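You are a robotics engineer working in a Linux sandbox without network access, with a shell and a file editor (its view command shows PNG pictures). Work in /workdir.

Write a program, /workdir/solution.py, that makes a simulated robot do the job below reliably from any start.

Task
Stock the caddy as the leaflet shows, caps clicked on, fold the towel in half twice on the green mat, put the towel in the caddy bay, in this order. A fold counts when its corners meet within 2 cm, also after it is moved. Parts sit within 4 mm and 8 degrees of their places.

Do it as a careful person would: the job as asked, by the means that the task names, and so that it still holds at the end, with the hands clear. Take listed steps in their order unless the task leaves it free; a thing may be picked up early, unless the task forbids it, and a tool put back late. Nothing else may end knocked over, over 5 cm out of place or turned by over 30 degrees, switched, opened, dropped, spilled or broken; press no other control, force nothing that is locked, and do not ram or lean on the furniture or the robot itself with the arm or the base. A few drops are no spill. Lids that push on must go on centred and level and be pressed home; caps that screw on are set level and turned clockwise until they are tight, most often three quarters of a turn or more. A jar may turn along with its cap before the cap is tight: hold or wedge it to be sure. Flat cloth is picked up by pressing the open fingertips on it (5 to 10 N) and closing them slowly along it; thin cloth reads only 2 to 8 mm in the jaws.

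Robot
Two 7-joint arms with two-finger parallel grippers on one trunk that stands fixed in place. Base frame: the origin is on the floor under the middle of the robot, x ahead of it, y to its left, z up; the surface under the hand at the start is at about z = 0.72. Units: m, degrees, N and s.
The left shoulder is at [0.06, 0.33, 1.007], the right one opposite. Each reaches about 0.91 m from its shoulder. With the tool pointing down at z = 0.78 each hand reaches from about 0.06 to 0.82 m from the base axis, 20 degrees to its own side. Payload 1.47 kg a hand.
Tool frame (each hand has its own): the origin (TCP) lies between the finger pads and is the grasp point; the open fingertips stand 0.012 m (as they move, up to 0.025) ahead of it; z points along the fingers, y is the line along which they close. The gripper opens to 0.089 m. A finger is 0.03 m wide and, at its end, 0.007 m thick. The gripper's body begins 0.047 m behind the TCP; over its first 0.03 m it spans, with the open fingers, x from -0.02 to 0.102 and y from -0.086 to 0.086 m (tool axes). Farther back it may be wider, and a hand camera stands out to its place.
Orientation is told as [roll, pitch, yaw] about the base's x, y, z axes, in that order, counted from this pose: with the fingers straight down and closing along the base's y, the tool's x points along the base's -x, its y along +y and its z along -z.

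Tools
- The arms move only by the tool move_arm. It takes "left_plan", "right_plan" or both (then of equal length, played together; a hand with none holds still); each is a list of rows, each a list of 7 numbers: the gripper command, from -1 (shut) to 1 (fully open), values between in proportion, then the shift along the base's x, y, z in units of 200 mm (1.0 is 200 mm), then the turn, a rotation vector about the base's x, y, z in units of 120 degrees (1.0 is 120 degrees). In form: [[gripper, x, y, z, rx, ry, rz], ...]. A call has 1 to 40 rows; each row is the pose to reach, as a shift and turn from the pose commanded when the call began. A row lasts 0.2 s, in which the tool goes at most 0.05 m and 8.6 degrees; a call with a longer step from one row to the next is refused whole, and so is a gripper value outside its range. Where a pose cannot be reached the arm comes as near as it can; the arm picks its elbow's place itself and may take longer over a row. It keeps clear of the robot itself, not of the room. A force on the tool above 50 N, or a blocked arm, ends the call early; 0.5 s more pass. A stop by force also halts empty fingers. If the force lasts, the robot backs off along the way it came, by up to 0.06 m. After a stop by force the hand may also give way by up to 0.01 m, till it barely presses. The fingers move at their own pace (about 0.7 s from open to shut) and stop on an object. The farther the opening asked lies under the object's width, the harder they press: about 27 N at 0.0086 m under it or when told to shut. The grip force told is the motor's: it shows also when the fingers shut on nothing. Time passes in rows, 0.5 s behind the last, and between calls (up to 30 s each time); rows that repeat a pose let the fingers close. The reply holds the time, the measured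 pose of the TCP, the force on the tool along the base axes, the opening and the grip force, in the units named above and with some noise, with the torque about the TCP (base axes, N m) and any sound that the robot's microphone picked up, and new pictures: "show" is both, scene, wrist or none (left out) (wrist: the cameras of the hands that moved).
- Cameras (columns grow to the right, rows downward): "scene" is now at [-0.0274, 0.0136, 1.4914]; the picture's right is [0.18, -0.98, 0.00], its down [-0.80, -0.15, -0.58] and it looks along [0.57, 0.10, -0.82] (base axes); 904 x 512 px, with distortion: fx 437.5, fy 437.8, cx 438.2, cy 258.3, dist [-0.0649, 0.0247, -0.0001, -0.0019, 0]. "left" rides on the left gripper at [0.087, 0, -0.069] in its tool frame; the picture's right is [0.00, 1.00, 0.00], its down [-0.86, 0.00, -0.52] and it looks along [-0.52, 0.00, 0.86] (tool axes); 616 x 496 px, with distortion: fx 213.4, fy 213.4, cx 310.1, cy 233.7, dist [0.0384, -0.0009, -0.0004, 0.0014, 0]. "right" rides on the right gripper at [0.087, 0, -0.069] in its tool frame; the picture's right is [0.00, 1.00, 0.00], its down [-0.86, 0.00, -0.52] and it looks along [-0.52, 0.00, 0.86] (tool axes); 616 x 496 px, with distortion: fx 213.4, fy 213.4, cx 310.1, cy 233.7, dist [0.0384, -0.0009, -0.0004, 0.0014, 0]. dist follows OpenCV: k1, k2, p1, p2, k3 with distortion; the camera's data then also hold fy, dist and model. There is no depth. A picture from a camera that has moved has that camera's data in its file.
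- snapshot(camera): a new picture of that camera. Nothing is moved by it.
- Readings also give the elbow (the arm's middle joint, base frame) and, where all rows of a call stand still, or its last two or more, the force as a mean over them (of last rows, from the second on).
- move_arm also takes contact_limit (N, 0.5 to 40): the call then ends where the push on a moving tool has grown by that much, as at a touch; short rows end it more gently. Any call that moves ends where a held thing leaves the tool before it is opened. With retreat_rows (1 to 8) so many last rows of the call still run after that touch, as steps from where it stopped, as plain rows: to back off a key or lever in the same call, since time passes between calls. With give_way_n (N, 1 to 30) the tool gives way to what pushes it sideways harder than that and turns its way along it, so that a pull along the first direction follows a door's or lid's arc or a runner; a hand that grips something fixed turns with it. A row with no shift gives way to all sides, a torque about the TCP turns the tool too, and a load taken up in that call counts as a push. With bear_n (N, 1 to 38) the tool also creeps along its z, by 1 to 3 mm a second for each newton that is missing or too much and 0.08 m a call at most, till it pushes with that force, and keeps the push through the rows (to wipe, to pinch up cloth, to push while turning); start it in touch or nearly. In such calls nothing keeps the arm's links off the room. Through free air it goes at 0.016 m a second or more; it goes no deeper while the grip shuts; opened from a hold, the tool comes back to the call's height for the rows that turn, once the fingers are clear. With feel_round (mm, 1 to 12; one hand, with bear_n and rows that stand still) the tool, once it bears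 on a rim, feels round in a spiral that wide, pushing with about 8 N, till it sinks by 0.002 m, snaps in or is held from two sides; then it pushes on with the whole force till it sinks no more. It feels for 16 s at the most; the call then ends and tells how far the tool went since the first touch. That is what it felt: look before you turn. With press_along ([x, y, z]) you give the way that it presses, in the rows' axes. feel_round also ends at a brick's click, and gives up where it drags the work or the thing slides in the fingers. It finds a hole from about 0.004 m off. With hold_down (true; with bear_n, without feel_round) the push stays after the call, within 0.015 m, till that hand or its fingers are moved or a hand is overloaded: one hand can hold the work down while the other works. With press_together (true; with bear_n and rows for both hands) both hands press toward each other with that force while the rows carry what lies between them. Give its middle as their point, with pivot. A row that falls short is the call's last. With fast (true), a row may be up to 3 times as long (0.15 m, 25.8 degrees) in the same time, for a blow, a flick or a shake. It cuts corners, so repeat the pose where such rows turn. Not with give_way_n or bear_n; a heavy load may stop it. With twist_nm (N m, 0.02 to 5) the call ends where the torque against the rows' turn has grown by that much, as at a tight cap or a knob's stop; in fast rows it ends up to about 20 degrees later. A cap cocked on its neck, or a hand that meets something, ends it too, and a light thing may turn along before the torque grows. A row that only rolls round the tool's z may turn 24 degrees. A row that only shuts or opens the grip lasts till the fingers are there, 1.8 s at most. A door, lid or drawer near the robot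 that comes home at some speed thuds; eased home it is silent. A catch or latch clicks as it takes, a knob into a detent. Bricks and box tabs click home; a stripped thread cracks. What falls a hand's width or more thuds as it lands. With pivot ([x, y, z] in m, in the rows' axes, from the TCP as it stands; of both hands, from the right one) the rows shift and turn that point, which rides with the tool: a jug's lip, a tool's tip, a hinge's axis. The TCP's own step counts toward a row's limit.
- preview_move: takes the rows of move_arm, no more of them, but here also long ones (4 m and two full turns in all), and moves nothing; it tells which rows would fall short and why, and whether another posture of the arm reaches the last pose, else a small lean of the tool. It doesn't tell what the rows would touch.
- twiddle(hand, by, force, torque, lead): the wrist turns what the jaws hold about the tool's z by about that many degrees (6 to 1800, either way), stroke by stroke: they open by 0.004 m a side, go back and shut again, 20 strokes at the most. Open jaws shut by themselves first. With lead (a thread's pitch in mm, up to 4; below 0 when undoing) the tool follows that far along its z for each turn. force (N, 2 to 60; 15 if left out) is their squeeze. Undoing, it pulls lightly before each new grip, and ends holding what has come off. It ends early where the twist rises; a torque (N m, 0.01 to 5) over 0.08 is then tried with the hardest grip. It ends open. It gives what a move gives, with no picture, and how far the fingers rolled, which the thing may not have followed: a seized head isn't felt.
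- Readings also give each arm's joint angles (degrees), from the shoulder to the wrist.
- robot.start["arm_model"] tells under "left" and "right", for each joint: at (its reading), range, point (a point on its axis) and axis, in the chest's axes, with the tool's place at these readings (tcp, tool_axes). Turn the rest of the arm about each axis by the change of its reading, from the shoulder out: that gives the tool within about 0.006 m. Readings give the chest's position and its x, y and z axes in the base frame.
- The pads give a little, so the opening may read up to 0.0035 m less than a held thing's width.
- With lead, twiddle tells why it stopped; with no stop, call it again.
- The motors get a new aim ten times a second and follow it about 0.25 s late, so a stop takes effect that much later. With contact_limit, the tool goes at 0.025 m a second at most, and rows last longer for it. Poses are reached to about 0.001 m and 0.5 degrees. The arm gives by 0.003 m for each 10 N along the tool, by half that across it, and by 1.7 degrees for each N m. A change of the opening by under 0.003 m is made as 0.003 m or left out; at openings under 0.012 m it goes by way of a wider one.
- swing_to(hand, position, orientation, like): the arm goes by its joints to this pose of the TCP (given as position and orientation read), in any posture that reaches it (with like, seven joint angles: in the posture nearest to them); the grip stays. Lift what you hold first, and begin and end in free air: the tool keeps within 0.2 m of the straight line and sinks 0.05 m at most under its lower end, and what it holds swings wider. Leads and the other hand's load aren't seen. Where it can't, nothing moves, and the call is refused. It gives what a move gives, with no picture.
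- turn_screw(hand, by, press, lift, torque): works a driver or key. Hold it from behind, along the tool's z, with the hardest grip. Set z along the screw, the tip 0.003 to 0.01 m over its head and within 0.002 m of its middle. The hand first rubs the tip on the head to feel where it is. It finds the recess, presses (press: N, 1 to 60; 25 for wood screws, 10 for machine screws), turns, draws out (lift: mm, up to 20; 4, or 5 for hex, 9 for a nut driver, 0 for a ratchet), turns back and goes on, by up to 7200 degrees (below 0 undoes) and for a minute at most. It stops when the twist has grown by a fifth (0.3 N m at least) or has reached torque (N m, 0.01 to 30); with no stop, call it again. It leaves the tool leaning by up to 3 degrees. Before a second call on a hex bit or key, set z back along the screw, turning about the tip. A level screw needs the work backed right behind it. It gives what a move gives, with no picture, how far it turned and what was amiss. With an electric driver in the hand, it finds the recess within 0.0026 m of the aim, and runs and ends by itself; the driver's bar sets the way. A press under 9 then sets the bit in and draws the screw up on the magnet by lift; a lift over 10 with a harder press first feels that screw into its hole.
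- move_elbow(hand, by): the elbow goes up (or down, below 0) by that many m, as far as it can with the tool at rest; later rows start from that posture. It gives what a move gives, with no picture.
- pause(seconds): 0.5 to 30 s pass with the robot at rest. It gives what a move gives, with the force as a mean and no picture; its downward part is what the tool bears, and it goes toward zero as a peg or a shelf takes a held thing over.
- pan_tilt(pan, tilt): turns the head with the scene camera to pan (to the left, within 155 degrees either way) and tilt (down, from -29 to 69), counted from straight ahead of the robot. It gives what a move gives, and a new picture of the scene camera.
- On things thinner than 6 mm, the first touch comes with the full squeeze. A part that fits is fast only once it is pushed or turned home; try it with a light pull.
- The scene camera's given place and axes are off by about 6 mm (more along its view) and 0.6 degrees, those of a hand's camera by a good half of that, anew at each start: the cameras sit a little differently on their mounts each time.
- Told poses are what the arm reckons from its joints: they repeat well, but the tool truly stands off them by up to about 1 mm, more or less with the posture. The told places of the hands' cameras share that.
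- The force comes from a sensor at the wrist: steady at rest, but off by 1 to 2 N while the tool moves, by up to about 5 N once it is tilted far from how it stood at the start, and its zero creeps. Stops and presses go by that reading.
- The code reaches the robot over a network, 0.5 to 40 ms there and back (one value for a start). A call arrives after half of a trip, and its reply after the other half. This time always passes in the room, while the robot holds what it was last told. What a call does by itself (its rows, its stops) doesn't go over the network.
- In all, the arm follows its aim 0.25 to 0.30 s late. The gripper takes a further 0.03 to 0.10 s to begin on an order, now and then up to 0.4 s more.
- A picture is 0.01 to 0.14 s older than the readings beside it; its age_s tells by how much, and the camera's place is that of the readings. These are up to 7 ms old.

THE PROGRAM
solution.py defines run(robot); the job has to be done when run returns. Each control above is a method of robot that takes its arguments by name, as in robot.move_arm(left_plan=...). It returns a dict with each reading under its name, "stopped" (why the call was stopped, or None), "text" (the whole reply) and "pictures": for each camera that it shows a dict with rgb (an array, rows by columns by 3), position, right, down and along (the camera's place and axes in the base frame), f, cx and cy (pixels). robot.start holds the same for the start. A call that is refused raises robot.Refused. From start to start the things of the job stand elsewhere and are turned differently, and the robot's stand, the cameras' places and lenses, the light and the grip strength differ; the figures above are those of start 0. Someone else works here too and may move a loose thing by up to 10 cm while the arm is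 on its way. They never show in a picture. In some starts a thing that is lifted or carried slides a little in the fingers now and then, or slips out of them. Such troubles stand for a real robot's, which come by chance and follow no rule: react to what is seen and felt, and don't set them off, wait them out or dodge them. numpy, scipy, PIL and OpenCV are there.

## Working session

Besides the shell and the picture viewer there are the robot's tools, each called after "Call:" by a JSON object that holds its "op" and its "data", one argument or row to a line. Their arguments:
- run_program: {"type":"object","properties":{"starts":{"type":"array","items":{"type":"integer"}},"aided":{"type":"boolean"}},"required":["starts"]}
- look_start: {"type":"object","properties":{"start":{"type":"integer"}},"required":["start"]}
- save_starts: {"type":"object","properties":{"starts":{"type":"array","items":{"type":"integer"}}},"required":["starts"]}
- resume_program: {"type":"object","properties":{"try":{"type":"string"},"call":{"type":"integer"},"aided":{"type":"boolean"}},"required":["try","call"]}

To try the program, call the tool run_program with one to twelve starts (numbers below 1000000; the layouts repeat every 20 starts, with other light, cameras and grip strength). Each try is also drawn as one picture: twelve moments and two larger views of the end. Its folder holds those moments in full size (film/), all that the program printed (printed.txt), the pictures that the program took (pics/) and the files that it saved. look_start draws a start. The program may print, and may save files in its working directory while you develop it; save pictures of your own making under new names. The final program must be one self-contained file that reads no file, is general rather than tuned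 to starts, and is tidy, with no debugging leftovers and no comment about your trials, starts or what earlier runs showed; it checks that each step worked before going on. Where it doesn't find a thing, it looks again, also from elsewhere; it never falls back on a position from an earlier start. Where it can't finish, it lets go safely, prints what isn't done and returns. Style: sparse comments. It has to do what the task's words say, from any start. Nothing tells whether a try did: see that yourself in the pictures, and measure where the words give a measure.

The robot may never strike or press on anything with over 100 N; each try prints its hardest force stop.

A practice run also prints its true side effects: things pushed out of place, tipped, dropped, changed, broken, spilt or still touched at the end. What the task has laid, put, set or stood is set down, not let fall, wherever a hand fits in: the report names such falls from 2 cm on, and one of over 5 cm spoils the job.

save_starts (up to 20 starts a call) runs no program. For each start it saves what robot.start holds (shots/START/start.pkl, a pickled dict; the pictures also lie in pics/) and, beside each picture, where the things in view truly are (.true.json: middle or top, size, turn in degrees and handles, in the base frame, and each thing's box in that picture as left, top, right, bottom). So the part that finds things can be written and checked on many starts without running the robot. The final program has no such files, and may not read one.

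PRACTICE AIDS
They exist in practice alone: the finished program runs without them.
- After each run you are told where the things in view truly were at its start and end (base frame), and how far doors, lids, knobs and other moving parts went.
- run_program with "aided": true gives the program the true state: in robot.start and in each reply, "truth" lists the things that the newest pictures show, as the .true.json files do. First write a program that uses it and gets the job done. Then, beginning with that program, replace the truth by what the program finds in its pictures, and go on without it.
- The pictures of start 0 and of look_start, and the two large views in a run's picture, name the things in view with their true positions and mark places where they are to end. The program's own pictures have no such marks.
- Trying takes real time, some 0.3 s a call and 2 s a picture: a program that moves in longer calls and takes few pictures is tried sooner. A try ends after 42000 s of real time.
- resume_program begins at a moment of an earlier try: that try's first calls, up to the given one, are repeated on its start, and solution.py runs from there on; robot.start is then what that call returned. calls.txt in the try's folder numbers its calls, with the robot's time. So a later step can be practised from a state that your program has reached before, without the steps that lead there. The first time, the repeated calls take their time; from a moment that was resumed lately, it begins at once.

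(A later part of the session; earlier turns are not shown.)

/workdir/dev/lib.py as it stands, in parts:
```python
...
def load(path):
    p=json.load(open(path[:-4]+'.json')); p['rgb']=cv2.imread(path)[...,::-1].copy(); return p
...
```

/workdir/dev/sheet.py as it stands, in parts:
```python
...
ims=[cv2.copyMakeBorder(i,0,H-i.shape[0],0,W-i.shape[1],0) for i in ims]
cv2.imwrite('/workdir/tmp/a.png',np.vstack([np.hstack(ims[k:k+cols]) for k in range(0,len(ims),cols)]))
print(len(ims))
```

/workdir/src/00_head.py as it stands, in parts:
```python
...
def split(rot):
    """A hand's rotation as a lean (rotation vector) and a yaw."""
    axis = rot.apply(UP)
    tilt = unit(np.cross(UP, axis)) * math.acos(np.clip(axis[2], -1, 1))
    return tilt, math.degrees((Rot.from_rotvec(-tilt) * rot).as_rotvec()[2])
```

```bash
cd /workdir; cat src/40_mat.py src/60_towel.py dev/dbg.py dev/e18.py
```

```text
# ---------------------------------------------------------------- the mat and the towel in pictures

class Mat:
    def __init__(self, x, y, yaw, depth, width):
        self.xy, self.yaw, self.half = np.array([x, y], float), float(yaw), np.array([depth, width]) / 2

    def world(self, uv):
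        return self.xy + np.asarray(uv, float) @ turn2(self.yaw).T

    def local(self, xy):
        return (np.asarray(xy, float) - self.xy) @ turn2(self.yaw)


def channels(view):
    return cv2.split(cv2.GaussianBlur(view.rgb.astype(np.float32), (0, 0), 0.7) + 1)


def green_map(view):
    r, g, b = channels(view)
    return ramp(g / r, 1.15, 1.3) * ramp(g / b, 0.9, 1.0) * ramp(g, 15, 25)


def yellow_map(view):
    r, g, b = channels(view)
    return ramp(b / np.minimum(r, g), 0.62, 0.42) * ramp(g / r, 1.3, 1.15) * ramp(g / r, 0.55, 0.62) * ramp(g, 20, 30)


def largest_patch(mask):
    labels, count = ndimage.label(mask)
    return labels == 1 + np.bincount(labels.ravel(), minlength=2)[1:].argmax() if count else mask


def spot_mat(view):
    """The mat's rough place in a picture of the table, or None."""
    grid = level_grid((0.6, 0.2), (0.4, 0.6), 0.004, MAT)
    green = largest_patch(ndimage.binary_opening(view.sample(green_map(view), grid) > 0.5, iterations=3))
    if green.sum() * 0.004 ** 2 < 0.05:
        return None
    centre, size, angle = cv2.minAreaRect(grid[green][:, :2].astype(np.float32))
    quarter = round(angle / 90)
    return Mat(*centre, angle - 90 * quarter, *(size[::-1] if quarter % 2 else size))


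def mat_rims(view, mat, reach):
    """Pixels on the mat's edges, each with its edge's outward normal in the mat's axes."""
    grey, green = log_grey(view), green_map(view)
    offsets = np.linspace(-reach, reach, 25)
    pixels, normals = [], []
    for normal in np.array([(1, 0), (0, 1), (-1, 0), (0, -1)]):
        line = (normal + np.linspace(-0.95, 0.95, 40)[:, None] * normal[::-1]) * mat.half
        inner, outer = (view.sample(grey, lifted(mat.world(line[:, None] + (offsets + d)[:, None] * normal), MAT), 9)
                        for d in (-0.001, 0.001))
        offset, strength = peak_offsets(np.exp(outer) - np.exp(inner), offsets)
        rim = line + offset[:, None] * normal
        keep = (strength > 12) & (outer.max(1) < 8) & (view.sample(green, lifted(mat.world(rim - 0.006 * normal), MAT)) > 0.5)
        rim = view.project(lifted(mat.world(rim), MAT))
        keep &= in_sight(view, rim)
        pixels.append(rim[keep])
        normals.append(np.tile(normal, (keep.sum(), 1)))
    return np.vstack(pixels), np.vstack(normals)


def fit_mat(views, mat):
    """Refine the mat and the mounting errors of the cameras in views {camera: [view, ...]} together."""
    prior = np.concatenate([[*mat.xy, mat.yaw, *(2 * mat.half)], *(seen[0].fix for seen in views.values())])
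    spread = np.array([0.03, 0.03, 5, 0.03, 0.03] + [0.005, 0.005, 0.005, 0.009, 0.009, 0.009] * len(views))

    def unpack(values):
        return Mat(*values[:5]), [view.with_fix(fix) for fix, seen in zip(values[5:].reshape(-1, 6), views.values())
                                  for view in seen]

    def misfit(values, rims):
        mat, fixed = unpack(values)
        errors = [(mat.local(view.on_level(pixels, MAT)[:, :2]) * normals).sum(1) - np.abs(normals) @ mat.half
                  for view, (pixels, normals) in zip(fixed, rims) if len(pixels)]
        return np.concatenate([*errors, (values - prior) / spread * 0.001])

    state = prior
    for reach in (0.03, 0.012, 0.005, 0.003):
        mat, fixed = unpack(state)
        rims = [mat_rims(view, mat, reach) for view in fixed]
        state = optimize.least_squares(misfit, state, args=(rims,), loss='cauchy', f_scale=reach / 4, x_scale=spread,
                                       max_nfev=15).x
    return Mat(*state[:5]), dict(zip(views, state[5:].reshape(-1, 6)))


def cloth_points(view, centre, half, cell=0.001, z=MAT + 0.002):
    """Points of the mat's level that the towel covers in a picture."""
    grid = level_grid(centre, half, cell, z)
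    mask = (view.sample(yellow_map(view), grid) > 0.5) & in_sight(view, view.project(grid))
    return grid[largest_patch(ndimage.binary_opening(mask))][:, :2]


def cloth_tip(points, inward):
    """The outermost of the points against a compass direction, and the direction in which the cloth lies from it."""
    for _ in range(2):
        depth = points @ toward(inward)
        tip = points[depth < depth.min() + 0.004].mean(0)
        tip += toward(inward) * (depth.min() - tip @ toward(inward))
        near = points[np.linalg.norm(points - tip, axis=1) < 0.045]
        inward += np.clip(wrap(heading(near.mean(0) - tip) - inward), -20, 20)
    return tip, inward


# ---------------------------------------------------------------- the towel

SIDE = 0.32
PITCH = 25
HOLDS = 0.0012
INSET = 0.025
ACROSS = 60
AHEAD = -10


class Towel:
    def __init__(self, arms):
        self.arms, self.hands, self.mat = arms, Hands(arms), None

    def park(self, hand):
        self.hands.enter(hand, [0.3, self.arms.chain[hand].side * 0.55, 1.03], 0)

    def survey(self, cameras):
        """Find the mat, and learn from its edges how the cameras are mounted."""
        arms, hands = self.arms, self.hands
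        for hand in HANDS:
            self.park(hand)
        views = {'scene': [arms.look('scene')]}
        rough = spot_mat(views['scene'][0])
        for hand in cameras:
            views[hand] = []
            side = arms.chain[hand].side
            for k, (uv, z, nose) in enumerate((((-0.13, -0.06 + 0.1 * side), 0.96, -50), ((-0.1, -0.1), 0.88, 30), ((-0.06, -0.02 + 0.05 * side), 0.95, 100))):
                stance = (at(rough.world(uv), z + 0.05 * (side < 0)), side * nose, 0)
                if k == 0:
                    hands.enter(hand, *stance)
                else:
                    hands.go({hand: [stance]})
                views[hand].append(arms.look(hand))
            self.park(hand)
        self.mat, fixes = fit_mat(views, rough)
        arms.fix.update(fixes)
        log('mat', self.mat.xy, self.mat.yaw, self.mat.half * 2, {k: v.round(4).tolist() for k, v in fixes.items()})

    def seen(self, camera='scene', centre=None, half=None):
        view = self.arms.look(camera)
        if centre is None:
            return cloth_points(view, self.mat.xy, self.mat.half + 0.03, 0.002)
        return cloth_points(view, centre, half)

    def scoop(self, tips, inset=0.02, gap=0.06):
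        """Pinch the tips {hand: (point, direction of the cloth)} after a close look at each."""
        hands = self.hands
        hands.go({h: [(at(hands.tip(h), max(0.84, hands.tip(h)[2])),), hands.over(point, nose, PITCH, 0.1),
                      hands.over(point, nose, PITCH, 0.045)] for h, (point, nose) in tips.items()}, gap=gap)
        spots = {}
        for hand, (point, nose) in tips.items():
            points = self.seen(hand, point, 0.07)
            if len(points) < 200:
                raise Failed('the towel is not where it was')
            point, nose = cloth_tip(points, nose)
            log('scoop', hand, point.round(3), round(nose), 'from', tips[hand])
            spots[hand] = (point + inset * toward(nose), nose, PITCH)
        for more in (0, 0.012):
            opening = hands.pinch({h: (p + more * toward(nose), nose, pitch) for h, (p, nose, pitch) in spots.items()}, gap + more)
            spots = {h: spot for h, spot in spots.items() if opening[h] < HOLDS}
            if not spots:
                return
        raise Failed('the pinch caught no cloth')

    def trail(self, hand, spot, direction, length):
        """Let the towel hang from one hand, then lay its lowest tip out behind it."""
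        hands = self.hands
        way = toward(direction)
        nose = hands.bearing[hand][0]
        hands.go({hand: [(at(hands.tip(hand), 1.05), nose, 0), (at(spot - 0.03 * way, MAT + length + 0.03),)]})
        corners(self.arms)
        hands.go({hand: [(at(spot + s * way, MAT + length - sink),)
                         for s, sink in ((0, 0.01), (0.1, 0.06), (0.2, 0.12), (0.27, 0.19))]}, step=0.03)
        corners(self.arms)
        return cloth_tip(self.seen('scene', spot + 0.06 * way, 0.12), direction)

    def stretch(self, middle, direction, noses, least, most):
        """Draw the held points apart until the cloth is taut; returns the span."""
        hands = self.hands
        way = at(toward(direction), 0)
        side = {h: self.arms.chain[h].side * way / 2 for h in HANDS}
        hands.go({h: [(middle + side[h] * least, noses[h], 0)] for h in HANDS})
        hands.go({h: [(middle + side[h] * most,)] for h in HANDS}, step=0.005, contact_limit=3)
        span = np.linalg.norm(hands.tip('left') - hands.tip('right'))
        log('span', round(span, 3), [self.arms.opening(h) for h in HANDS])
        return span

    def sweep(self, middle, direction, span, path, **options):
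        """Carry the held edge along a path of (advance, height[, pitch]); direction points to the left hand."""
        way, ahead = toward(direction), toward(direction - 90)
        hands = self.hands
        return hands.go({h: [(at(middle + self.arms.chain[h].side * way * span / 2 + ahead * s, MAT + z),
                              hands.bearing[h][0], *more) for s, z, *more in path] for h in HANDS}, step=0.03, **options)

    def spread(self):
        arms, hands, mat = self.arms, self.hands, self.mat
        points = self.seen()
        middle = points.mean(0)
        reach = (points - middle) @ np.array([toward(a + 180) for a in range(-90, 91, 10)]).T
        tip, nose = cloth_tip(points, -90 + 10 * reach.max(0).argmax())
        hands.enter('left', at(tip, 0.9), nose, PITCH)
        self.scoop({'left': (tip, nose)}, 0.03, 0.07)

        tip, nose = self.trail('left', mat.world([-0.15, -0.14]), 55, 0.41)
        hands.enter('right', at(tip - 0.1 * toward(nose), 1.0), nose, PITCH)
        self.scoop({'right': (tip, nose)})
        hands.go({'right': [(at(hands.tip('right'), 0.85),)]})
        hands.release(['left'], 0.04)
        hands.go({'left': [(at(mat.world([-0.1, 0.3]), 1.0), -90, 0)]})

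        spot = mat.world([-0.13, 0.08])
        spot[1] = min(spot[1], -0.33 + math.sqrt(0.74 ** 2 - (spot[0] - 0.06) ** 2))
        tip, nose = self.trail('right', spot, -90, 0.43)
        self.scoop({'left': (tip, nose)})

        middle = mat.world([-0.16, 0.06])
        hands.go({'left': [(at(hands.tip('left'), 0.97),)], 'right': [(at(hands.tip('right'), 1.0),)]})
        span = self.stretch(at(middle, MAT + 0.28), 65, {'left': -115, 'right': 65}, 0.3, 0.44)
        corners(arms)
        self.sweep(middle, 65, span - 0.006, ((-0.02, 0.23), (0.02, 0.2), (0.12, 0.15), (0.2, 0.09), (0.26, 0.02)))
        corners(arms)
        hands.release(['left'], 0.04)
        hands.go({'left': [(at(hands.tip('left') + [0, 0.05, 0], 0.9),)]})
        corners(arms)
        tip, nose = cloth_tip(self.seen(), -25)
        self.scoop({'left': (tip, nose)})

        middle = mat.world([-0.22, -0.01])
        hands.go({'left': [(at(hands.tip('left') + [0.05, -0.02, 0], 0.9),)], 'right': [(at(hands.tip('right') + [-0.05, 0.03, 0], 0.9),)]})
        span = self.stretch(at(middle, MAT + 0.36), 90, {'left': -45, 'right': 45}, 0.2, 0.32)
        corners(arms)
        self.sweep(middle, 90, span - 0.006, ((-0.03, 0.32), (0.0, 0.29), (0.08, 0.25), (0.18, 0.17), (0.28, 0.07), (0.32, 0.02)))
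        hands.release(HANDS, 0.04)
        hands.go({h: [(at(hands.tip(h), 0.9),)] for h in HANDS})
        for hand in HANDS:
            self.park(hand)
        corners(arms)

    def abreast(self, middle, across, span, height, splay, pitch=(PITCH, PITCH)):
        """Stances of two hands that hold an edge; across points to the left one, and each nose is turned by its
        splay from straight ahead toward the other hand."""
        return {h: (at(middle + side * toward(across) * span / 2, MAT + height), across - 90 - side * turn, tilt, 0)
                for h, side, turn, tilt in zip(HANDS, (1, -1), splay, pitch)}

    def both(self, stances, **options):
        return self.hands.go({h: [stance[h] for stance in stances] for h in HANDS}, **options)

    def span(self):
        return np.linalg.norm(self.hands.tip('left') - self.hands.tip('right'))

    def let_go(self, hands, gap):
        """Open, and draw the fingers back along the pinched ridge."""
        self.arms.play({h: [(*self.arms.aim[h], gap)] for h in hands})
        self.hands.go({h: [(self.hands.tip(h) + at(-back * toward(self.hands.bearing[h][0]), up),)
                           for back, up in ((0.015, 0.012), (0.03, 0.07))] for h in hands}, step=0.02)

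    def fold_once(self):
        """Pinch the middles of the side edges, so that the halves hang together, and lay them down."""
        arms, hands, mat = self.arms, self.hands, self.mat
        points = self.seen()
        corners_ = {h: cloth_tip(points, -45 * side)[0] for h, side in zip(HANDS, (1, -1))}
        half = 0.18 if np.linalg.norm(corners_['left'] - corners_['right']) < 0.33 else 0.15
        ends = {}
        for hand, side in zip(HANDS, (1, -1)):
            ring = points[np.abs(np.linalg.norm(points - corners_[hand], axis=1) - half - 0.001) < 0.002]
            ends[hand] = ring[np.argsort(side * ring[:, 1])[-3:]].mean(0)
        across = heading(ends['left'] - ends['right'])
        log('fold 1', corners_, ends, across)
        spots = {h: (ends[h] - side * 0.007 * toward(across), across - 90 - 90 * side, PITCH) for h, side in zip(HANDS, (1, -1))}
        for hand, (point, nose, pitch) in spots.items():
            hands.enter(hand, at(point - 0.03 * toward(nose), 0.9), nose, pitch)
        log(hands.pinch(spots, 0.05)); corners(arms)
        middle, span = (ends['left'] + ends['right']) / 2, self.span() - 0.004
        way = toward(ACROSS + 90)
        start = mat.world([-0.03, 0.0]) - (half / 2 + 0.02) * way
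        hang = half - 0.02
        self.both([self.abreast(middle, across, span, 0.12, (90, 90)),
                   self.abreast(start - 0.015 * way, ACROSS, span, hang + 0.045, (90, 90))], step=0.03)
        self.both([self.abreast(start - 0.015 * way, ACROSS, span + 0.06, hang + 0.045, (90, 90))], step=0.005, contact_limit=1.5)
        span = self.span() - 0.003
        log('span', span); corners(arms)
        self.both([self.abreast(start + s * way, ACROSS, span, z, (90, 90)) for s, z in
                   ((0, hang), (0.03, hang - 0.025), (hang + 0.005, 0.025), (hang + 0.015, 0.013))], step=0.02)
        corners(arms)
        self.let_go(HANDS, 0.022)
        hands.go({h: [(at(hands.tip(h), 0.92),)] for h in HANDS})
        for hand in HANDS:
            hands.park(hand)
        corners(arms)

    def fold_twice(self):
        arms, hands, mat = self.arms, self.hands, self.mat
        points = self.seen()
        tips = {'right': cloth_tip(points, ACROSS + 45), 'left': cloth_tip(points, ACROSS - 45)}
        hands.enter('right', at(tips['right'][0], 0.95), tips['right'][1], PITCH)
        self.scoop({'right': tips['right']}, INSET, 0.075); corners(arms, 'right')
        hands.go({'right': [(hands.tip('right') + at(0.008 * toward(ACROSS + 90), -0.01), hands.bearing['right'][0], 40)]})
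        hands.enter('left', at(tips['left'][0] - 0.03 * toward(tips['left'][1]), 0.92), tips['left'][1], PITCH)
        self.scoop({'left': tips['left']}, INSET, 0.075); corners(arms, 'left')
        middle, span = (hands.tip('left') + hands.tip('right'))[:2] / 2, self.span()
        log('span0', span)
        form = ((30, 45), (35, PITCH))
        way = toward(AHEAD)
        start = mat.world([-0.17, -0.05])
        self.both([self.abreast(middle + 0.05 * toward(ACROSS), ACROSS + 90, span, 0.15, *form),
                   self.abreast(middle + 0.08 * toward(ACROSS), ACROSS + 80, span, 0.3, *form),
                   self.abreast(start - 0.015 * way, AHEAD + 90, span, 0.32, *form)], step=0.03)
        self.both([self.abreast(start - 0.015 * way, AHEAD + 90, span + 0.05, 0.32, *form)], step=0.005, contact_limit=1.5)
        span = self.span() - 0.003
        log('span', span, arms.opening('left'), arms.opening('right')); corners(arms)
        self.both([self.abreast(start + s * way, AHEAD + 90, span, z, *form) for s, z in
                   ((0, 0.275), (0.03, 0.25), (0.19, 0.125))], step=0.02)
        c = corners(arms); corners(arms, 'left'); corners(arms, 'right')
        corner = c[np.argsort(c[:, 2])[:2], :2].mean(0)
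        end = corner + (INSET + 0.0136) * toward(AHEAD + 45) + span / 2 * toward(AHEAD + 90)
        self.both([self.abreast(end + s * way, AHEAD + 90, span, z, *form) for s, z in
                   ((0.12, 0.122), (0.065, 0.103), (0.02, 0.058), (0.003, 0.025), (0, 0.014))], step=0.02)
        spread_of(arms, 'placed', 'right')
        self.let_go(HANDS, 0.03)
        spread_of(arms, 'free', 'right')
        hands.go({h: [(at(hands.tip(h), 0.92),)] for h in HANDS})
        for hand in HANDS:
            hands.park(hand)
        spread_of(arms, 'parked')

# ---- dev only
import pickle, time
def note(a, h, tag=''):
    r = a.reply
    keep = [l[:170] for l in r['text'].split('\n') if not l.startswith(('left_', 'right_', 'chest', 'head', 'time', 'left joints', 'right joints', 'stopped in row'))]
    log(tag, "t", r['time_s'], f"{r[h + '_position']} {r[h + '_orientation']} F{r[h + '_force']} o{r[h + '_opening']} g{r[h + '_grip_force']} q{[round(v) for v in r[h + '_joint angles']]}", 'STOP' if r['stopped'] else '', keep or '')
def truth(r):
    return {t['name']: t for t in r.get('truth', [])}
def tw(r):
    t = truth(r).get('towel')
    if t:
        c = np.array(t['own_corners'])
        log("   towel", t['own_corners'], 'open', t['lies_open'], 'top', t['top_z'], 'sides', np.round(np.linalg.norm(c - np.roll(c, 1, 0), axis=1), 3))
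        return c
def brief(a, h, tag):
    r = a.reply
    log(f"{tag} {h[0]} t{r['time_s']} z{r[h+'_position'][2]} F{r[h+'_force']} o{r[h+'_opening']} g{r[h+'_grip_force']}", [l[:110] for l in r['text'].split('\n') if not l.startswith(('left_', 'right_', 'chest', 'head', 'time', 'left joints', 'right joints', 'stops so'))] or '')
def park(a, h):
    a.swing(h, np.array([0.3, a.chain[h].side * 0.55, 1.05]), attitude(180), -20)
def corners(a, cam='scene'):
    return tw(a.robot.snapshot(camera=cam))
MODEL = {'left': {'at': [31.41, -6.32, -2.9, 120.87, -0.37, 65.41, -151.31], 'range': [[-175.0, 175.0], [-116.0, 118.0], [-175.0, 175.0], [-3.0, 181.0], [-175.0, 175.0], [-95.0, 178.0], [-175.0, 175.0]], 'point': [[0.06, 0.33, 0.0], [0.06, 0.33, 0.0], [0.0325, 0.3468, 0.2912], [0.0783, 0.3219, 0.297], [0.3801, 0.1574, 0.2251], [0.3801, 0.1574, 0.2251], [0.4469, 0.1209, 0.1281]], 'axis': [[0.0, 0.0, -1.0], [0.5212, 0.8534, 0.0], [0.0939, -0.0573, -0.9939], [0.4777, 0.8785, -0.0056], [-0.7979, 0.4365, 0.4157], [0.48, 0.8773, 0.0002], [-0.0005, 0.0, 1.0]], 'slides': [False, False, False, False, False, False, False], 'tcp': [0.4469, 0.1209, -0.0217], 'tool_axes': [[-1.0, 0.0, -0.0005], [0.0, 1.0, 0.0], [0.0005, 0.0, -1.0]]}, 'right': {'at': [80.16, -31.32, -48.12, 124.14, -23.24, 78.9, -138.75], 'range': [[-175.0, 175.0], [-116.0, 118.0], [-175.0, 175.0], [-3.0, 181.0], [-175.0, 175.0], [-95.0, 178.0], [-175.0, 175.0]], 'point': [[0.06, -0.33, 0.0], [0.06, -0.33, 0.0], [0.034, -0.4801, 0.2503], [0.0776, -0.4573, 0.2685], [0.3607, -0.2496, 0.2726], [0.3607, -0.2496, 0.2726], [0.4179, -0.1995, 0.1756]], 'axis': [[0.0, 0.0, 1.0], [-0.9853, 0.171, 0.0], [-0.0889, -0.5122, 0.8543], [-0.5489, 0.7408, 0.3871], [0.7378, 0.6471, -0.1922], [-0.6594, 0.7518, -0.0002], [0.0003, 0.0, -1.0]], 'slides':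 [False, False, False, False, False, False, False], 'tcp': [0.4179, -0.1995, 0.0258], 'tool_axes': [[-1.0, -0.0001, -0.0003], [-0.0001, 1.0, 0.0], [0.0003, 0.0, -1.0]]}}
LOG = []
def log(*args):
    with open('log.txt', 'a') as f: print(*args, file=f)
def resumed(robot):
    robot.start.setdefault('arm_model', MODEL)
    a = Arms(robot)
    for h in HANDS:
        a.gap[h] = 0 if a.opening(h) < 0.012 else a.opening(h)
    return a
def hands_resumed(a):
    H = Hands(a)
    for h in HANDS:
        r = a.aim[h][1]; nose = wrap(split(r)[1] + 180)
        f = lambda v: (r.inv() * lean(v[2], v[0] + 90) * attitude(v[0] + 180, v[1])).as_rotvec()
        H.bearing[h] = tuple(optimize.least_squares(f, [nose, 0, 0]).x.round(1))
    return H

_play = Arms.play
def _logged(self, ways, **options):
    ok = _play(self, ways, **options)
    if not ok and 'as much as was asked' not in self.reply['text'] or 'thud' in self.reply['text']: log('   !!', self.reply['time_s'], [l[:200] for l in self.reply['text'].split('\n') if not l.startswith(('left_', 'right_', 'chest', 'head', 'time', 'left joints', 'right joints', 'stops so'))], [[round(v) for v in self.reply[h + '_joint angles']] for h in ways])
    return ok
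Arms.play = _logged
_swing = Arms.swing
def _swung(self, hand, pos, rot, elbow=0.0):
    ok = _swing(self, hand, pos, rot, elbow)
    if not ok: log('   !! swing failed', hand, np.round(pos, 3), rot.as_euler('xyz', degrees=True).round())
    return ok
Arms.swing = _swung

NAMES={'air duster can':'can','wipes pot':'pot','blue spray bottle':'blue bottle','green spray bottle':'green bottle','swab tube':'swab tube','keyboard brush':'brush','label remover bottle':'remover','blue spray cap':'blue cap','green spray cap':'green cap','red spray cap':'red cap','teal pot lid':'lid'}
TRUE = {}
SHOTS = []
def _look(self, camera):
    r = dict(self.robot.snapshot(camera=camera), time_s=self.reply.get('time_s', 0))
    for n, t in truth(r).items():
        n = NAMES.get(n, n); old = TRUE.get(n)
        if old and 'centre' in t and n != 'towel' and np.linalg.norm(np.subtract(t['centre'], old['centre'])) > 0.004 and n != TRUE.get('held'):
            log('  ## MOVED', n, old['centre'], '->', t['centre'], 'tilt', t.get('tilt'), 'yaw', old['yaw'], t['yaw'], 'between', old['t'], r['time_s'])
        TRUE[n] = dict(t, t=r['time_s'])
    TRUE['now'] = r['time_s']
    p = r['pictures'][camera]
    SHOTS.append(dict(camera=camera, t=r['time_s'], fix=self.fix[camera].copy(), truth=truth(r), gap=self.opening(camera) if camera in HANDS else None,
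                      pose={h: (self.pose(h)[0], self.pose(h)[1].as_matrix()) for h in HANDS}))
    pickle.dump(SHOTS, open('shots.pkl', 'wb'))
    return View(p, self.fix[camera], self.opening(camera) if camera in HANDS else None)
Arms.look = _look
def off(body):
    t = TRUE.get(body.name)
    if not t: return 'no truth'
    e = (body.point(body.shape.height / 2) - t['centre']) * 1000
    return f"[{e[0]:.1f} {e[1]:.1f} {e[2]:.1f} tilt {t['tilt']}{'' if t['t'] == TRUE['now'] else ' OLD'}]"

_pick = Stocker.pick
def _picked(self, body, *args):
    TRUE['held'] = None
    _pick(self, body, *args)
    TRUE['held'] = body.name
Stocker.pick = _picked

def spread_of(a, tag, cam='scene'):
    t = truth(a.robot.snapshot(camera=cam)).get('towel')
    if not t: return log(tag, 'no towel')
    c = np.array(t['own_corners']); d = c[:, None] - c[None]
    log(tag, 'mean', c.mean(0).round(3), 'rel', ((c - c.mean(0)) * 1000).round().astype(int).tolist(), 'max xy %.0f 3d %.0f' % (1000 * np.linalg.norm(d[..., :2], axis=2).max(), 1000 * np.linalg.norm(d, axis=2).max()), 'open', t['lies_open'], 'top', t['top_z'], 'o', a.opening('left'), a.opening('right'))
    return c
def start2(robot):
    a = resumed(robot); T = Towel(a); H = T.hands = hands_resumed(a)
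    T.mat = Mat(0.5603, 0.2494, 0, 0.46, 0.40)
    a.fix.update(scene=np.array([0.0047, -0.0034, 0.0051, -0.0057, -0.0015, -0.0062]), left=np.array([0.0003, -0.0017, -0.0097, -0.0023, 0.006, 0.0031]), right=np.array([-0.0016, -0.0012, 0.0016, 0.0023, -0.0071, 0.0023]))
    return a, T, H

def run(robot):
    a, T, H = start2(robot)
    T.fold_once()
    T.fold_twice()
```

```bash
cd /workdir; ls runs | tail -30; ls runs/025_start2 runs/025_start2/pics; cat runs/025_start2/log.txt; cat runs/025_start2/calls.txt | tail -70 | cut -c1-140; cat shots/0/pics/000_scene.true.json | head -120
```

```text
010_start4
010_start8
011_start12
012_start12
013_start10
013_start15
013_start19
013_start2
014_start0
014_start10
014_start6
014_start9
015_start10
016_start101
016_start102
016_start103
016_start104
016_start106
016_start109
016_start112
016_start117
017_start106
018_start2
019_start2
020_start2
021_start2
022_start2
023_start2
024_start2
025_start2
runs/025_start2:
calls.txt
film
film.png
log.txt
pics
printed.txt
shots.pkl
solution.py

runs/025_start2/pics:
107_scene.json
107_scene.png
108_scene.json
108_scene.png
118_scene.json
118_scene.png
121_scene.json
121_scene.png
123_scene.json
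123_scene.png
129_scene.json
129_scene.png
130_scene.json
130_scene.png
133_right.json
133_right.png
140_right.json
140_right.png
145_left.json
145_left.png
152_left.json
152_left.png
155_scene.json
155_scene.png
157_scene.json
157_scene.png
158_left.json
158_left.png
159_right.json
159_right.png
161_right.json
161_right.png
164_right.json
164_right.png
169_scene.json
169_scene.png
fold 1 {'left': array([0.35467686, 0.38996918]), 'right': array([0.3443, 0.0974])} {'left': array([0.53496667, 0.37806667]), 'right': array([0.52563333, 0.09806667])} 88.0908475670036
 up l t170.4 z0.7861 F[0.7, 0.9, 1.4] o0.0024 g23.6 
 up r t170.4 z0.7814 F[-0.3, 0.3, 0.2] o0.0035 g2.6 
{'left': 0.0024, 'right': 0.0035}
   towel [[0.686, 0.382, 0.723], [0.668, 0.089, 0.733], [0.384, 0.085, 0.723], [0.376, 0.384, 0.723]] open 0.86 top 0.773 sides [0.31  0.294 0.284 0.299]
span 0.2528345974603293
   towel [[0.707, 0.303, 0.762], [0.586, 0.048, 0.788], [0.567, 0.054, 0.77], [0.713, 0.313, 0.76]] open 0.11 top 0.94 sides [0.012 0.283 0.027 0.297]
   towel [[0.684, 0.322, 0.729], [0.522, 0.077, 0.734], [0.526, 0.075, 0.726], [0.685, 0.328, 0.728]] open 0.49 top 0.747 sides [0.006 0.294 0.009 0.299]
   towel [[0.684, 0.322, 0.728], [0.523, 0.077, 0.734], [0.526, 0.075, 0.725], [0.685, 0.328, 0.727]] open 0.51 top 0.734 sides [0.006 0.293 0.01  0.299]
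scoop right [0.524 0.075] 100 from (array([0.52372151, 0.0772964 ]), np.float64(98.30262594860318))
 up r t205.9 z0.7841 F[-0.6, -0.2, 0.0] o0.0048 g5.1 
   towel [[0.682, 0.297, 0.727], [0.524, 0.085, 0.765], [0.516, 0.08, 0.755], [0.684, 0.309, 0.727]] open 0.45 top 0.769 sides [0.012 0.267 0.014 0.285]
scoop left [0.395 0.149] 26 from (array([0.38398817, 0.16874634]), np.float64(12.170970678694829))
 up l t224.2 z0.7846 F[-1.4, 0.5, 0.0] o0.0035 g6.0 
   towel [[0.679, 0.299, 0.728], [0.518, 0.089, 0.747], [0.509, 0.086, 0.737], [0.681, 0.31, 0.728]] open 0.41 top 0.772 sides [0.011 0.265 0.014 0.283]
span0 0.09606724974120434
span 0.10054062721174566 0.0035 0.0048
   towel [[0.367, 0.118, 0.793], [0.345, 0.132, 1.048], [0.336, 0.138, 1.038], [0.382, 0.136, 0.782]] open 0.09 top 1.049 sides [0.026 0.256 0.015 0.26 ]
   towel [[0.416, 0.115, 0.732], [0.548, 0.098, 0.852], [0.539, 0.103, 0.842], [0.405, 0.14, 0.723]] open 0.26 top 0.856 sides [0.029 0.179 0.014 0.183]
   towel [[0.416, 0.115, 0.732], [0.547, 0.098, 0.852], [0.538, 0.103, 0.842], [0.405, 0.14, 0.723]] open 0.26 top 0.856 sides [0.029 0.178 0.014 0.182]
   towel [[0.416, 0.115, 0.732], [0.547, 0.098, 0.852], [0.538, 0.103, 0.842], [0.405, 0.14, 0.723]] open 0.26 top 0.856 sides [0.029 0.178 0.014 0.182]
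placed mean [0.413 0.13  0.731] rel [[3, -16, -3], [7, -1, 10], [-1, 6, 0], [-10, 11, -8]] max xy 31 3d 31 open 0.2 top 0.771 o 0.0035 0.0044
free mean [0.414 0.131 0.731] rel [[4, -17, 0], [5, 6, 9], [3, -1, -2], [-10, 11, -8]] max xy 31 3d 32 open 0.21 top 0.769 o 0.0297 0.0297
parked mean [0.414 0.131 0.731] rel [[4, -17, 0], [5, 6, 9], [3, -1, -2], [-10, 11, -8]] max xy 31 3d 32 open 0.21 top 0.769 o 0.0297 0.0297
71 124.0 s move_arm
72 130.1 s move_arm
73 131.1 s move_arm
74 133.4 s move_arm
75 136.3 s move_arm
76 137.9 s move_arm
77 138.0 s snapshot
78 143.3 s move_arm
79 144.4 s move_arm
80 146.3 s move_arm
81 148.2 s move_arm
82 150.8 s swing_to
83 153.1 s swing_to
84 150.9 s snapshot
85 150.9 s snapshot
86 153.3 s swing_to
87 156.1 s swing_to
88 159.2 s move_arm
89 161.1 s move_arm
90 163.2 s move_arm
91 169.3 s move_arm
92 170.4 s move_arm
93 170.4 s snapshot
94 173.7 s move_arm
95 175.1 s move_arm
96 175.1 s snapshot
97 179.4 s move_arm
98 179.4 s snapshot
99 180.4 s move_arm
100 181.7 s move_arm
101 182.8 s move_arm
102 185.5 s swing_to
103 188.6 s swing_to
104 188.6 s snapshot
105 188.6 s snapshot
106 190.9 s swing_to
107 193.3 s move_arm
108 193.3 s snapshot
109 194.7 s move_arm
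110 196.0 s move_arm
111 198.9 s move_arm
112 205.0 s move_arm
113 205.9 s move_arm
114 205.9 s snapshot
115 207.0 s move_arm
116 209.9 s swing_to
117 212.2 s move_arm
118 212.2 s snapshot
119 213.5 s move_arm
120 214.9 s move_arm
121 217.2 s move_arm
122 223.3 s move_arm
123 224.2 s move_arm
124 224.2 s snapshot
125 228.7 s move_arm
126 229.8 s move_arm
127 229.8 s snapshot
128 234.3 s move_arm
129 234.3 s snapshot
130 234.4 s snapshot
131 234.4 s snapshot
132 237.1 s move_arm
133 237.2 s snapshot
134 238.1 s move_arm
135 240.2 s move_arm
136 240.2 s snapshot
137 241.3 s move_arm
138 243.9 s swing_to
139 246.7 s swing_to
140 246.8 s snapshot
{"time_s": 0.0, "things": [{"name": "cleaning caddy", "centre": [0.64, -0.042, 0.738], "size": [0.35, 0.232, 0.036], "yaw": -91.0, "tilt": 0, "foot_top_z": [0.72, 0.756], "box": [434, 173, 599, 284]}, {"name": "air duster can", "centre": [0.457, 0.109, 0.8], "size": [0.052, 0.052, 0.161], "yaw": -141.0, "tilt": 0, "foot_top_z": [0.72, 0.881], "box": [422, 235, 450, 295]}, {"name": "wipes pot", "centre": [0.469, -0.127, 0.761], "size": [0.05, 0.05, 0.082], "yaw": 5.0, "tilt": 0, "foot_top_z": [0.72, 0.802], "box": [539, 267, 571, 310]}, {"name": "blue spray bottle", "centre": [0.367, 0.034, 0.772], "size": [0.038, 0.038, 0.104], "yaw": 158.0, "tilt": 0, "foot_top_z": [0.72, 0.824], "box": [456, 300, 478, 339]}, {"name": "green spray bottle", "centre": [0.481, 0.011, 0.772], "size": [0.038, 0.038, 0.104], "yaw": -17.0, "tilt": 0, "foot_top_z": [0.72, 0.824], "box": [476, 251, 498, 292]}, {"name": "swab tube", "centre": [0.387, 0.1, 0.759], "size": [0.029, 0.029, 0.078], "yaw": 162.0, "tilt": 0, "foot_top_z": [0.72, 0.798], "box": [426, 289, 442, 322]}, {"name": "keyboard brush", "centre": [0.346, -0.156, 0.76], "size": [0.026, 0.026,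 0.08], "yaw": -71.0, "tilt": 0, "foot_top_z": [0.72, 0.8], "box": [558, 333, 581, 363]}, {"name": "label remover bottle", "centre": [0.323, 0.108, 0.757], "size": [0.028, 0.028, 0.075], "yaw": -101.0, "tilt": 0, "foot_top_z": [0.72, 0.795], "box": [415, 321, 430, 351]}, {"name": "blue spray cap", "centre": [0.344, -0.104, 0.733], "size": [0.027, 0.027, 0.027], "yaw": 50.0, "tilt": 0, "foot_top_z": [0.72, 0.747], "box": [529, 341, 546, 360]}, {"name": "green spray cap", "centre": [0.372, -0.278, 0.733], "size": [0.027, 0.027, 0.027], "yaw": -128.0, "tilt": 0, "foot_top_z": [0.72, 0.747], "box": [621, 342, 641, 361]}, {"name": "red spray cap", "centre": [0.436, -0.066, 0.733], "size": [0.027, 0.027, 0.027], "yaw": -24.0, "tilt": 0, "foot_top_z": [0.72, 0.747], "box": [513, 296, 528, 314]}, {"name": "teal pot lid", "centre": [0.408, -0.209, 0.728], "size": [0.05, 0.05, 0.017], "yaw": 98.0, "tilt": 0, "foot_top_z": [0.72, 0.737], "box": [579, 317, 607, 344]}, {"name": "towel", "centre": [0.52, 0.37, 0.741], "corners": [[0.618, 0.389, 0.724], [0.45, 0.434, 0.725], [0.394, 0.327, 0.743], [0.547, 0.266, 0.723]], "top_z": 0.792, "own_corners": [[0.562, 0.407, 0.723], [0.575, 0.302, 0.741], [0.547, 0.266, 0.723], [0.405, 0.326, 0.723]], "lies_open": 0.25, "box": [285, 202, 374, 293]}, {"name": "green mat", "top": [0.56, 0.35, 0.722], "size": [0.396, 0.456], "yaw": -90.0}, {"name": "caddy bay", "top": [0.64, 0.028, 0.725], "size": [0.2, 0.222], "yaw": -91.0}]}
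```

View /workdir/start0/pics/000_scene.png

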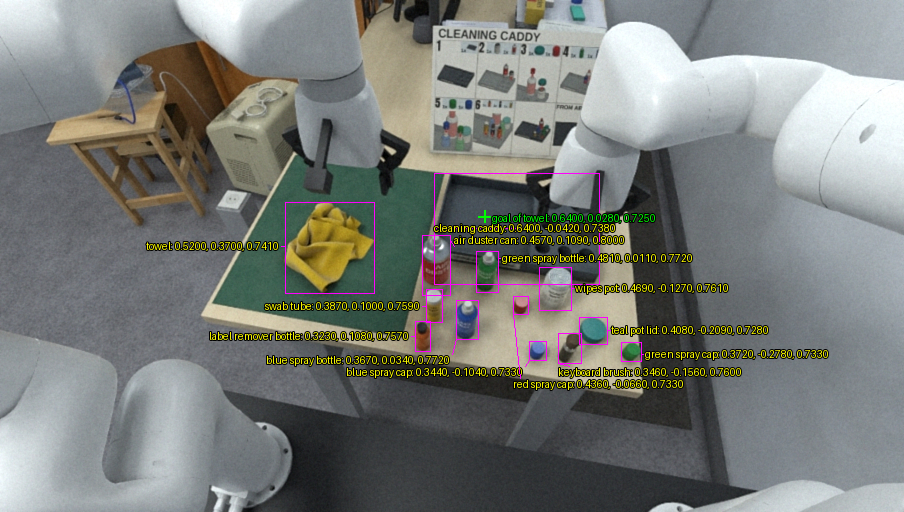

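```bash
cd /workdir; cat dev/sheet.py; cat dev/ortho.py; cat > tmp/crop.py <<'E'
import sys,cv2,numpy as np
fs=sys.argv[2:]; cols=int(sys.argv[1])
ims=[]
for f in fs:
    im=cv2.imread(f)
    if im.shape[1]>800: im=im[110:410,220:590]
    im=cv2.resize(im,(555,450),interpolation=cv2.INTER_CUBIC)
    cv2.putText(im,f.split('/')[-1],(5,15),0,.5,(255,255,255),1)
    ims.append(im)
while len(ims)%cols: ims.append(ims[0]*0)
cv2.imwrite('/workdir/tmp/a.png',np.vstack([np.hstack(ims[i:i+cols]) for i in range(0,len(ims),cols)]))
E
cd runs/025_start2/pics; python ../../../tmp/crop.py 3 130_scene.png 140_right.png 145_left.png 152_left.png 155_scene.png 157_scene.png 159_right.png 164_right.png 169_scene.png
```

```text
#!/usr/bin/env python3
# usage: sheet.py runprefix cols scale regex [slice]   -> tmp/a.png ; all matching runs, one block of rows each
import sys,glob,re,os,cv2,numpy as np
pre,cols,sc,pat=sys.argv[1],int(sys.argv[2]),float(sys.argv[3]),sys.argv[4]
ims=[]
for d in sorted(glob.glob(f'/workdir/runs/{pre}*')):
    fs=[f for f in sorted(glob.glob(d+'/pics/*.png'))+sorted(glob.glob(d+'/*.png')) if re.search(pat,os.path.basename(f))]
    if len(sys.argv)>5: fs=eval('fs['+sys.argv[5]+']')
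    for f in fs:
        im=cv2.imread(f); n=os.path.basename(f)[:-4]
        if n.endswith('scene') and im.shape[1]==904: im=cv2.resize(im[20:392,140:602],(616,496))
        im=cv2.resize(im,None,fx=sc,fy=sc,interpolation=cv2.INTER_AREA if sc<1 else cv2.INTER_CUBIC)
        cv2.putText(im,d.split('start')[-1]+':'+n,(4,14),0,0.45,(0,0,255),1); ims.append(im)
    while len(ims)%cols: ims.append(ims[0]*0)
H=max(i.shape[0] for i in ims);W=max(i.shape[1] for i in ims)
ims=[cv2.copyMakeBorder(i,0,H-i.shape[0],0,W-i.shape[1],0) for i in ims]
cv2.imwrite('/workdir/tmp/a.png',np.vstack([np.hstack(ims[k:k+cols]) for k in range(0,len(ims),cols)]))
print(len(ims))
# usage: ortho.py cols file...  -> tmp/a.png : top-down rectified views of the mat area (x up, y left)
import sys; sys.path.insert(0,'/workdir/dev')
from lib import *
def ortho(f,c=(0.54,0.22),half=0.26,cell=0.001,fix=np.zeros(6)):
    v=View(load(f),fix); n=int(2*half/cell)
    x=c[0]+half-np.arange(n)*cell; y=c[1]+half-np.arange(n)*cell
    g=np.stack([*np.meshgrid(x,y,indexing='ij'),np.full((n,n),MAT+0.002)],-1)
    im=v.sample(v.rgb,g); cv2.putText(im,os.path.basename(f)[:-4],(4,14),0,0.45,(255,0,0),1); return im
if __name__=='__main__':
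    save('a',tile([ortho(f) for f in sys.argv[2:]],int(sys.argv[1])))
```

View /workdir/tmp/a.png

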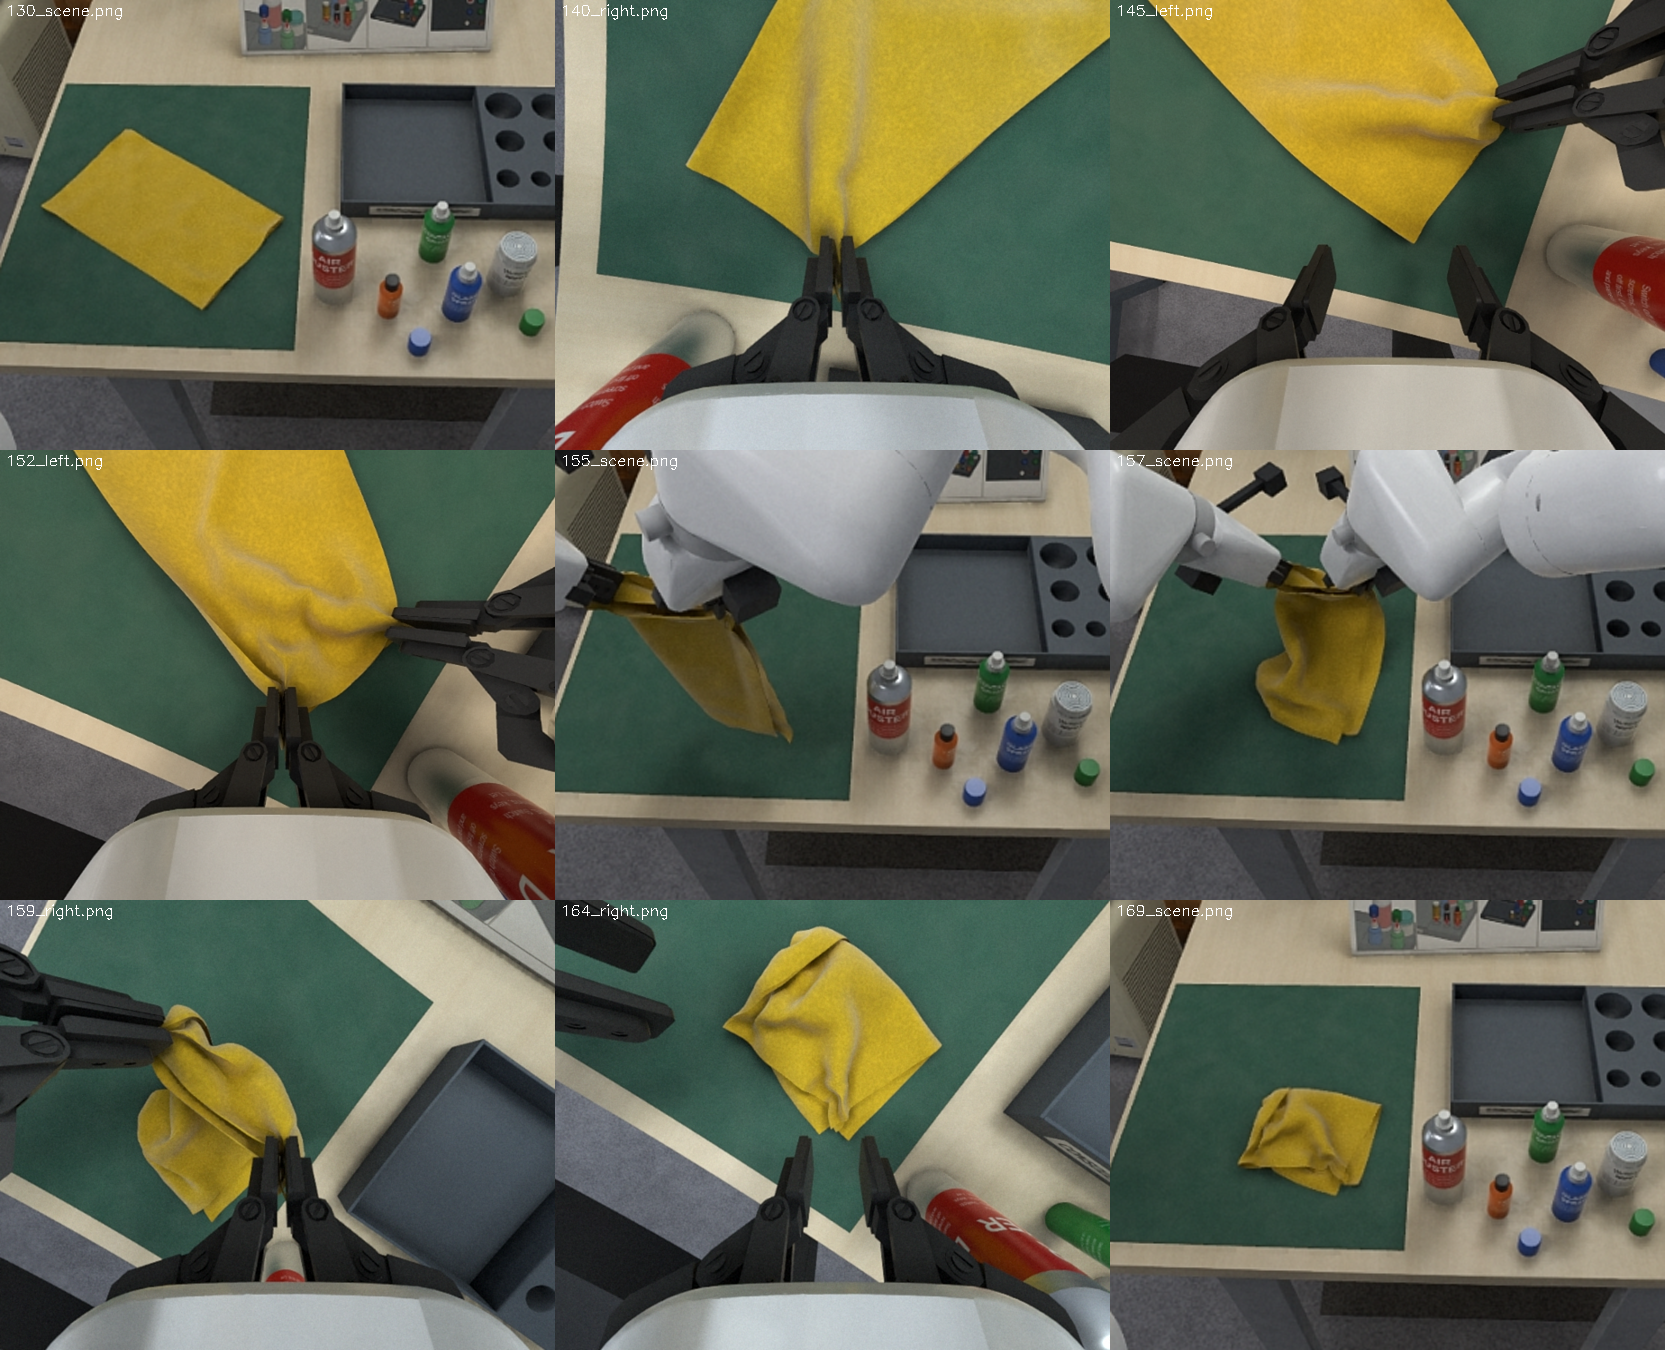

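```bash
cd /workdir; python - <<'E'
import json,numpy as np
for s in range(20):
    T={t['name']:t for t in json.load(open(f'shots/{s}/pics/000_scene.true.json'))['things']}
    m=T['green mat']['top'];b=T['caddy bay']['top'];w=T['towel']
    print(s,'mat',m[:2],T['green mat']['yaw'],'bay',b[:2],T['caddy bay']['yaw'],'dL %.2f dR %.2f'%(np.hypot(b[0]-.06,b[1]-.33),np.hypot(b[0]-.06,b[1]+.33)),'towel',w['centre'][:2],w['lies_open'],w['top_z'])
E
python dev/sheet.py 023 4 0.6 'png'
```

```text
0 mat [0.56, 0.35] -90.0 bay [0.64, 0.028] -91.0 dL 0.65 dR 0.68 towel [0.52, 0.37] 0.25 0.792
1 mat [0.61, 0.3] -90.0 bay [0.69, -0.076] -92.0 dL 0.75 dR 0.68 towel [0.614, 0.317] 0.31 0.775
2 mat [0.56, 0.25] -90.0 bay [0.643, -0.1] -88.0 dL 0.72 dR 0.63 towel [0.505, 0.295] 0.3 0.776
3 mat [0.56, 0.25] -90.0 bay [0.645, -0.126] -93.0 dL 0.74 dR 0.62 towel [0.565, 0.224] 0.29 0.776
4 mat [0.61, 0.3] -90.0 bay [0.712, -0.037] -90.0 dL 0.75 dR 0.71 towel [0.621, 0.333] 0.3 0.777
5 mat [0.61, 0.25] -90.0 bay [0.699, -0.115] -89.0 dL 0.78 dR 0.67 towel [0.615, 0.231] 0.32 0.778
6 mat [0.66, 0.15] -90.0 bay [0.729, -0.184] -86.0 dL 0.84 dR 0.68 towel [0.63, 0.098] 0.29 0.779
7 mat [0.61, 0.25] -90.0 bay [0.698, -0.116] -93.0 dL 0.78 dR 0.67 towel [0.593, 0.273] 0.29 0.775
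8 mat [0.56, 0.25] -90.0 bay [0.635, -0.095] -88.0 dL 0.72 dR 0.62 towel [0.502, 0.231] 0.31 0.779
12Traceback (most recent call last):
  File "<stdin>", line 4, in <module>
KeyError: 'green mat'
```

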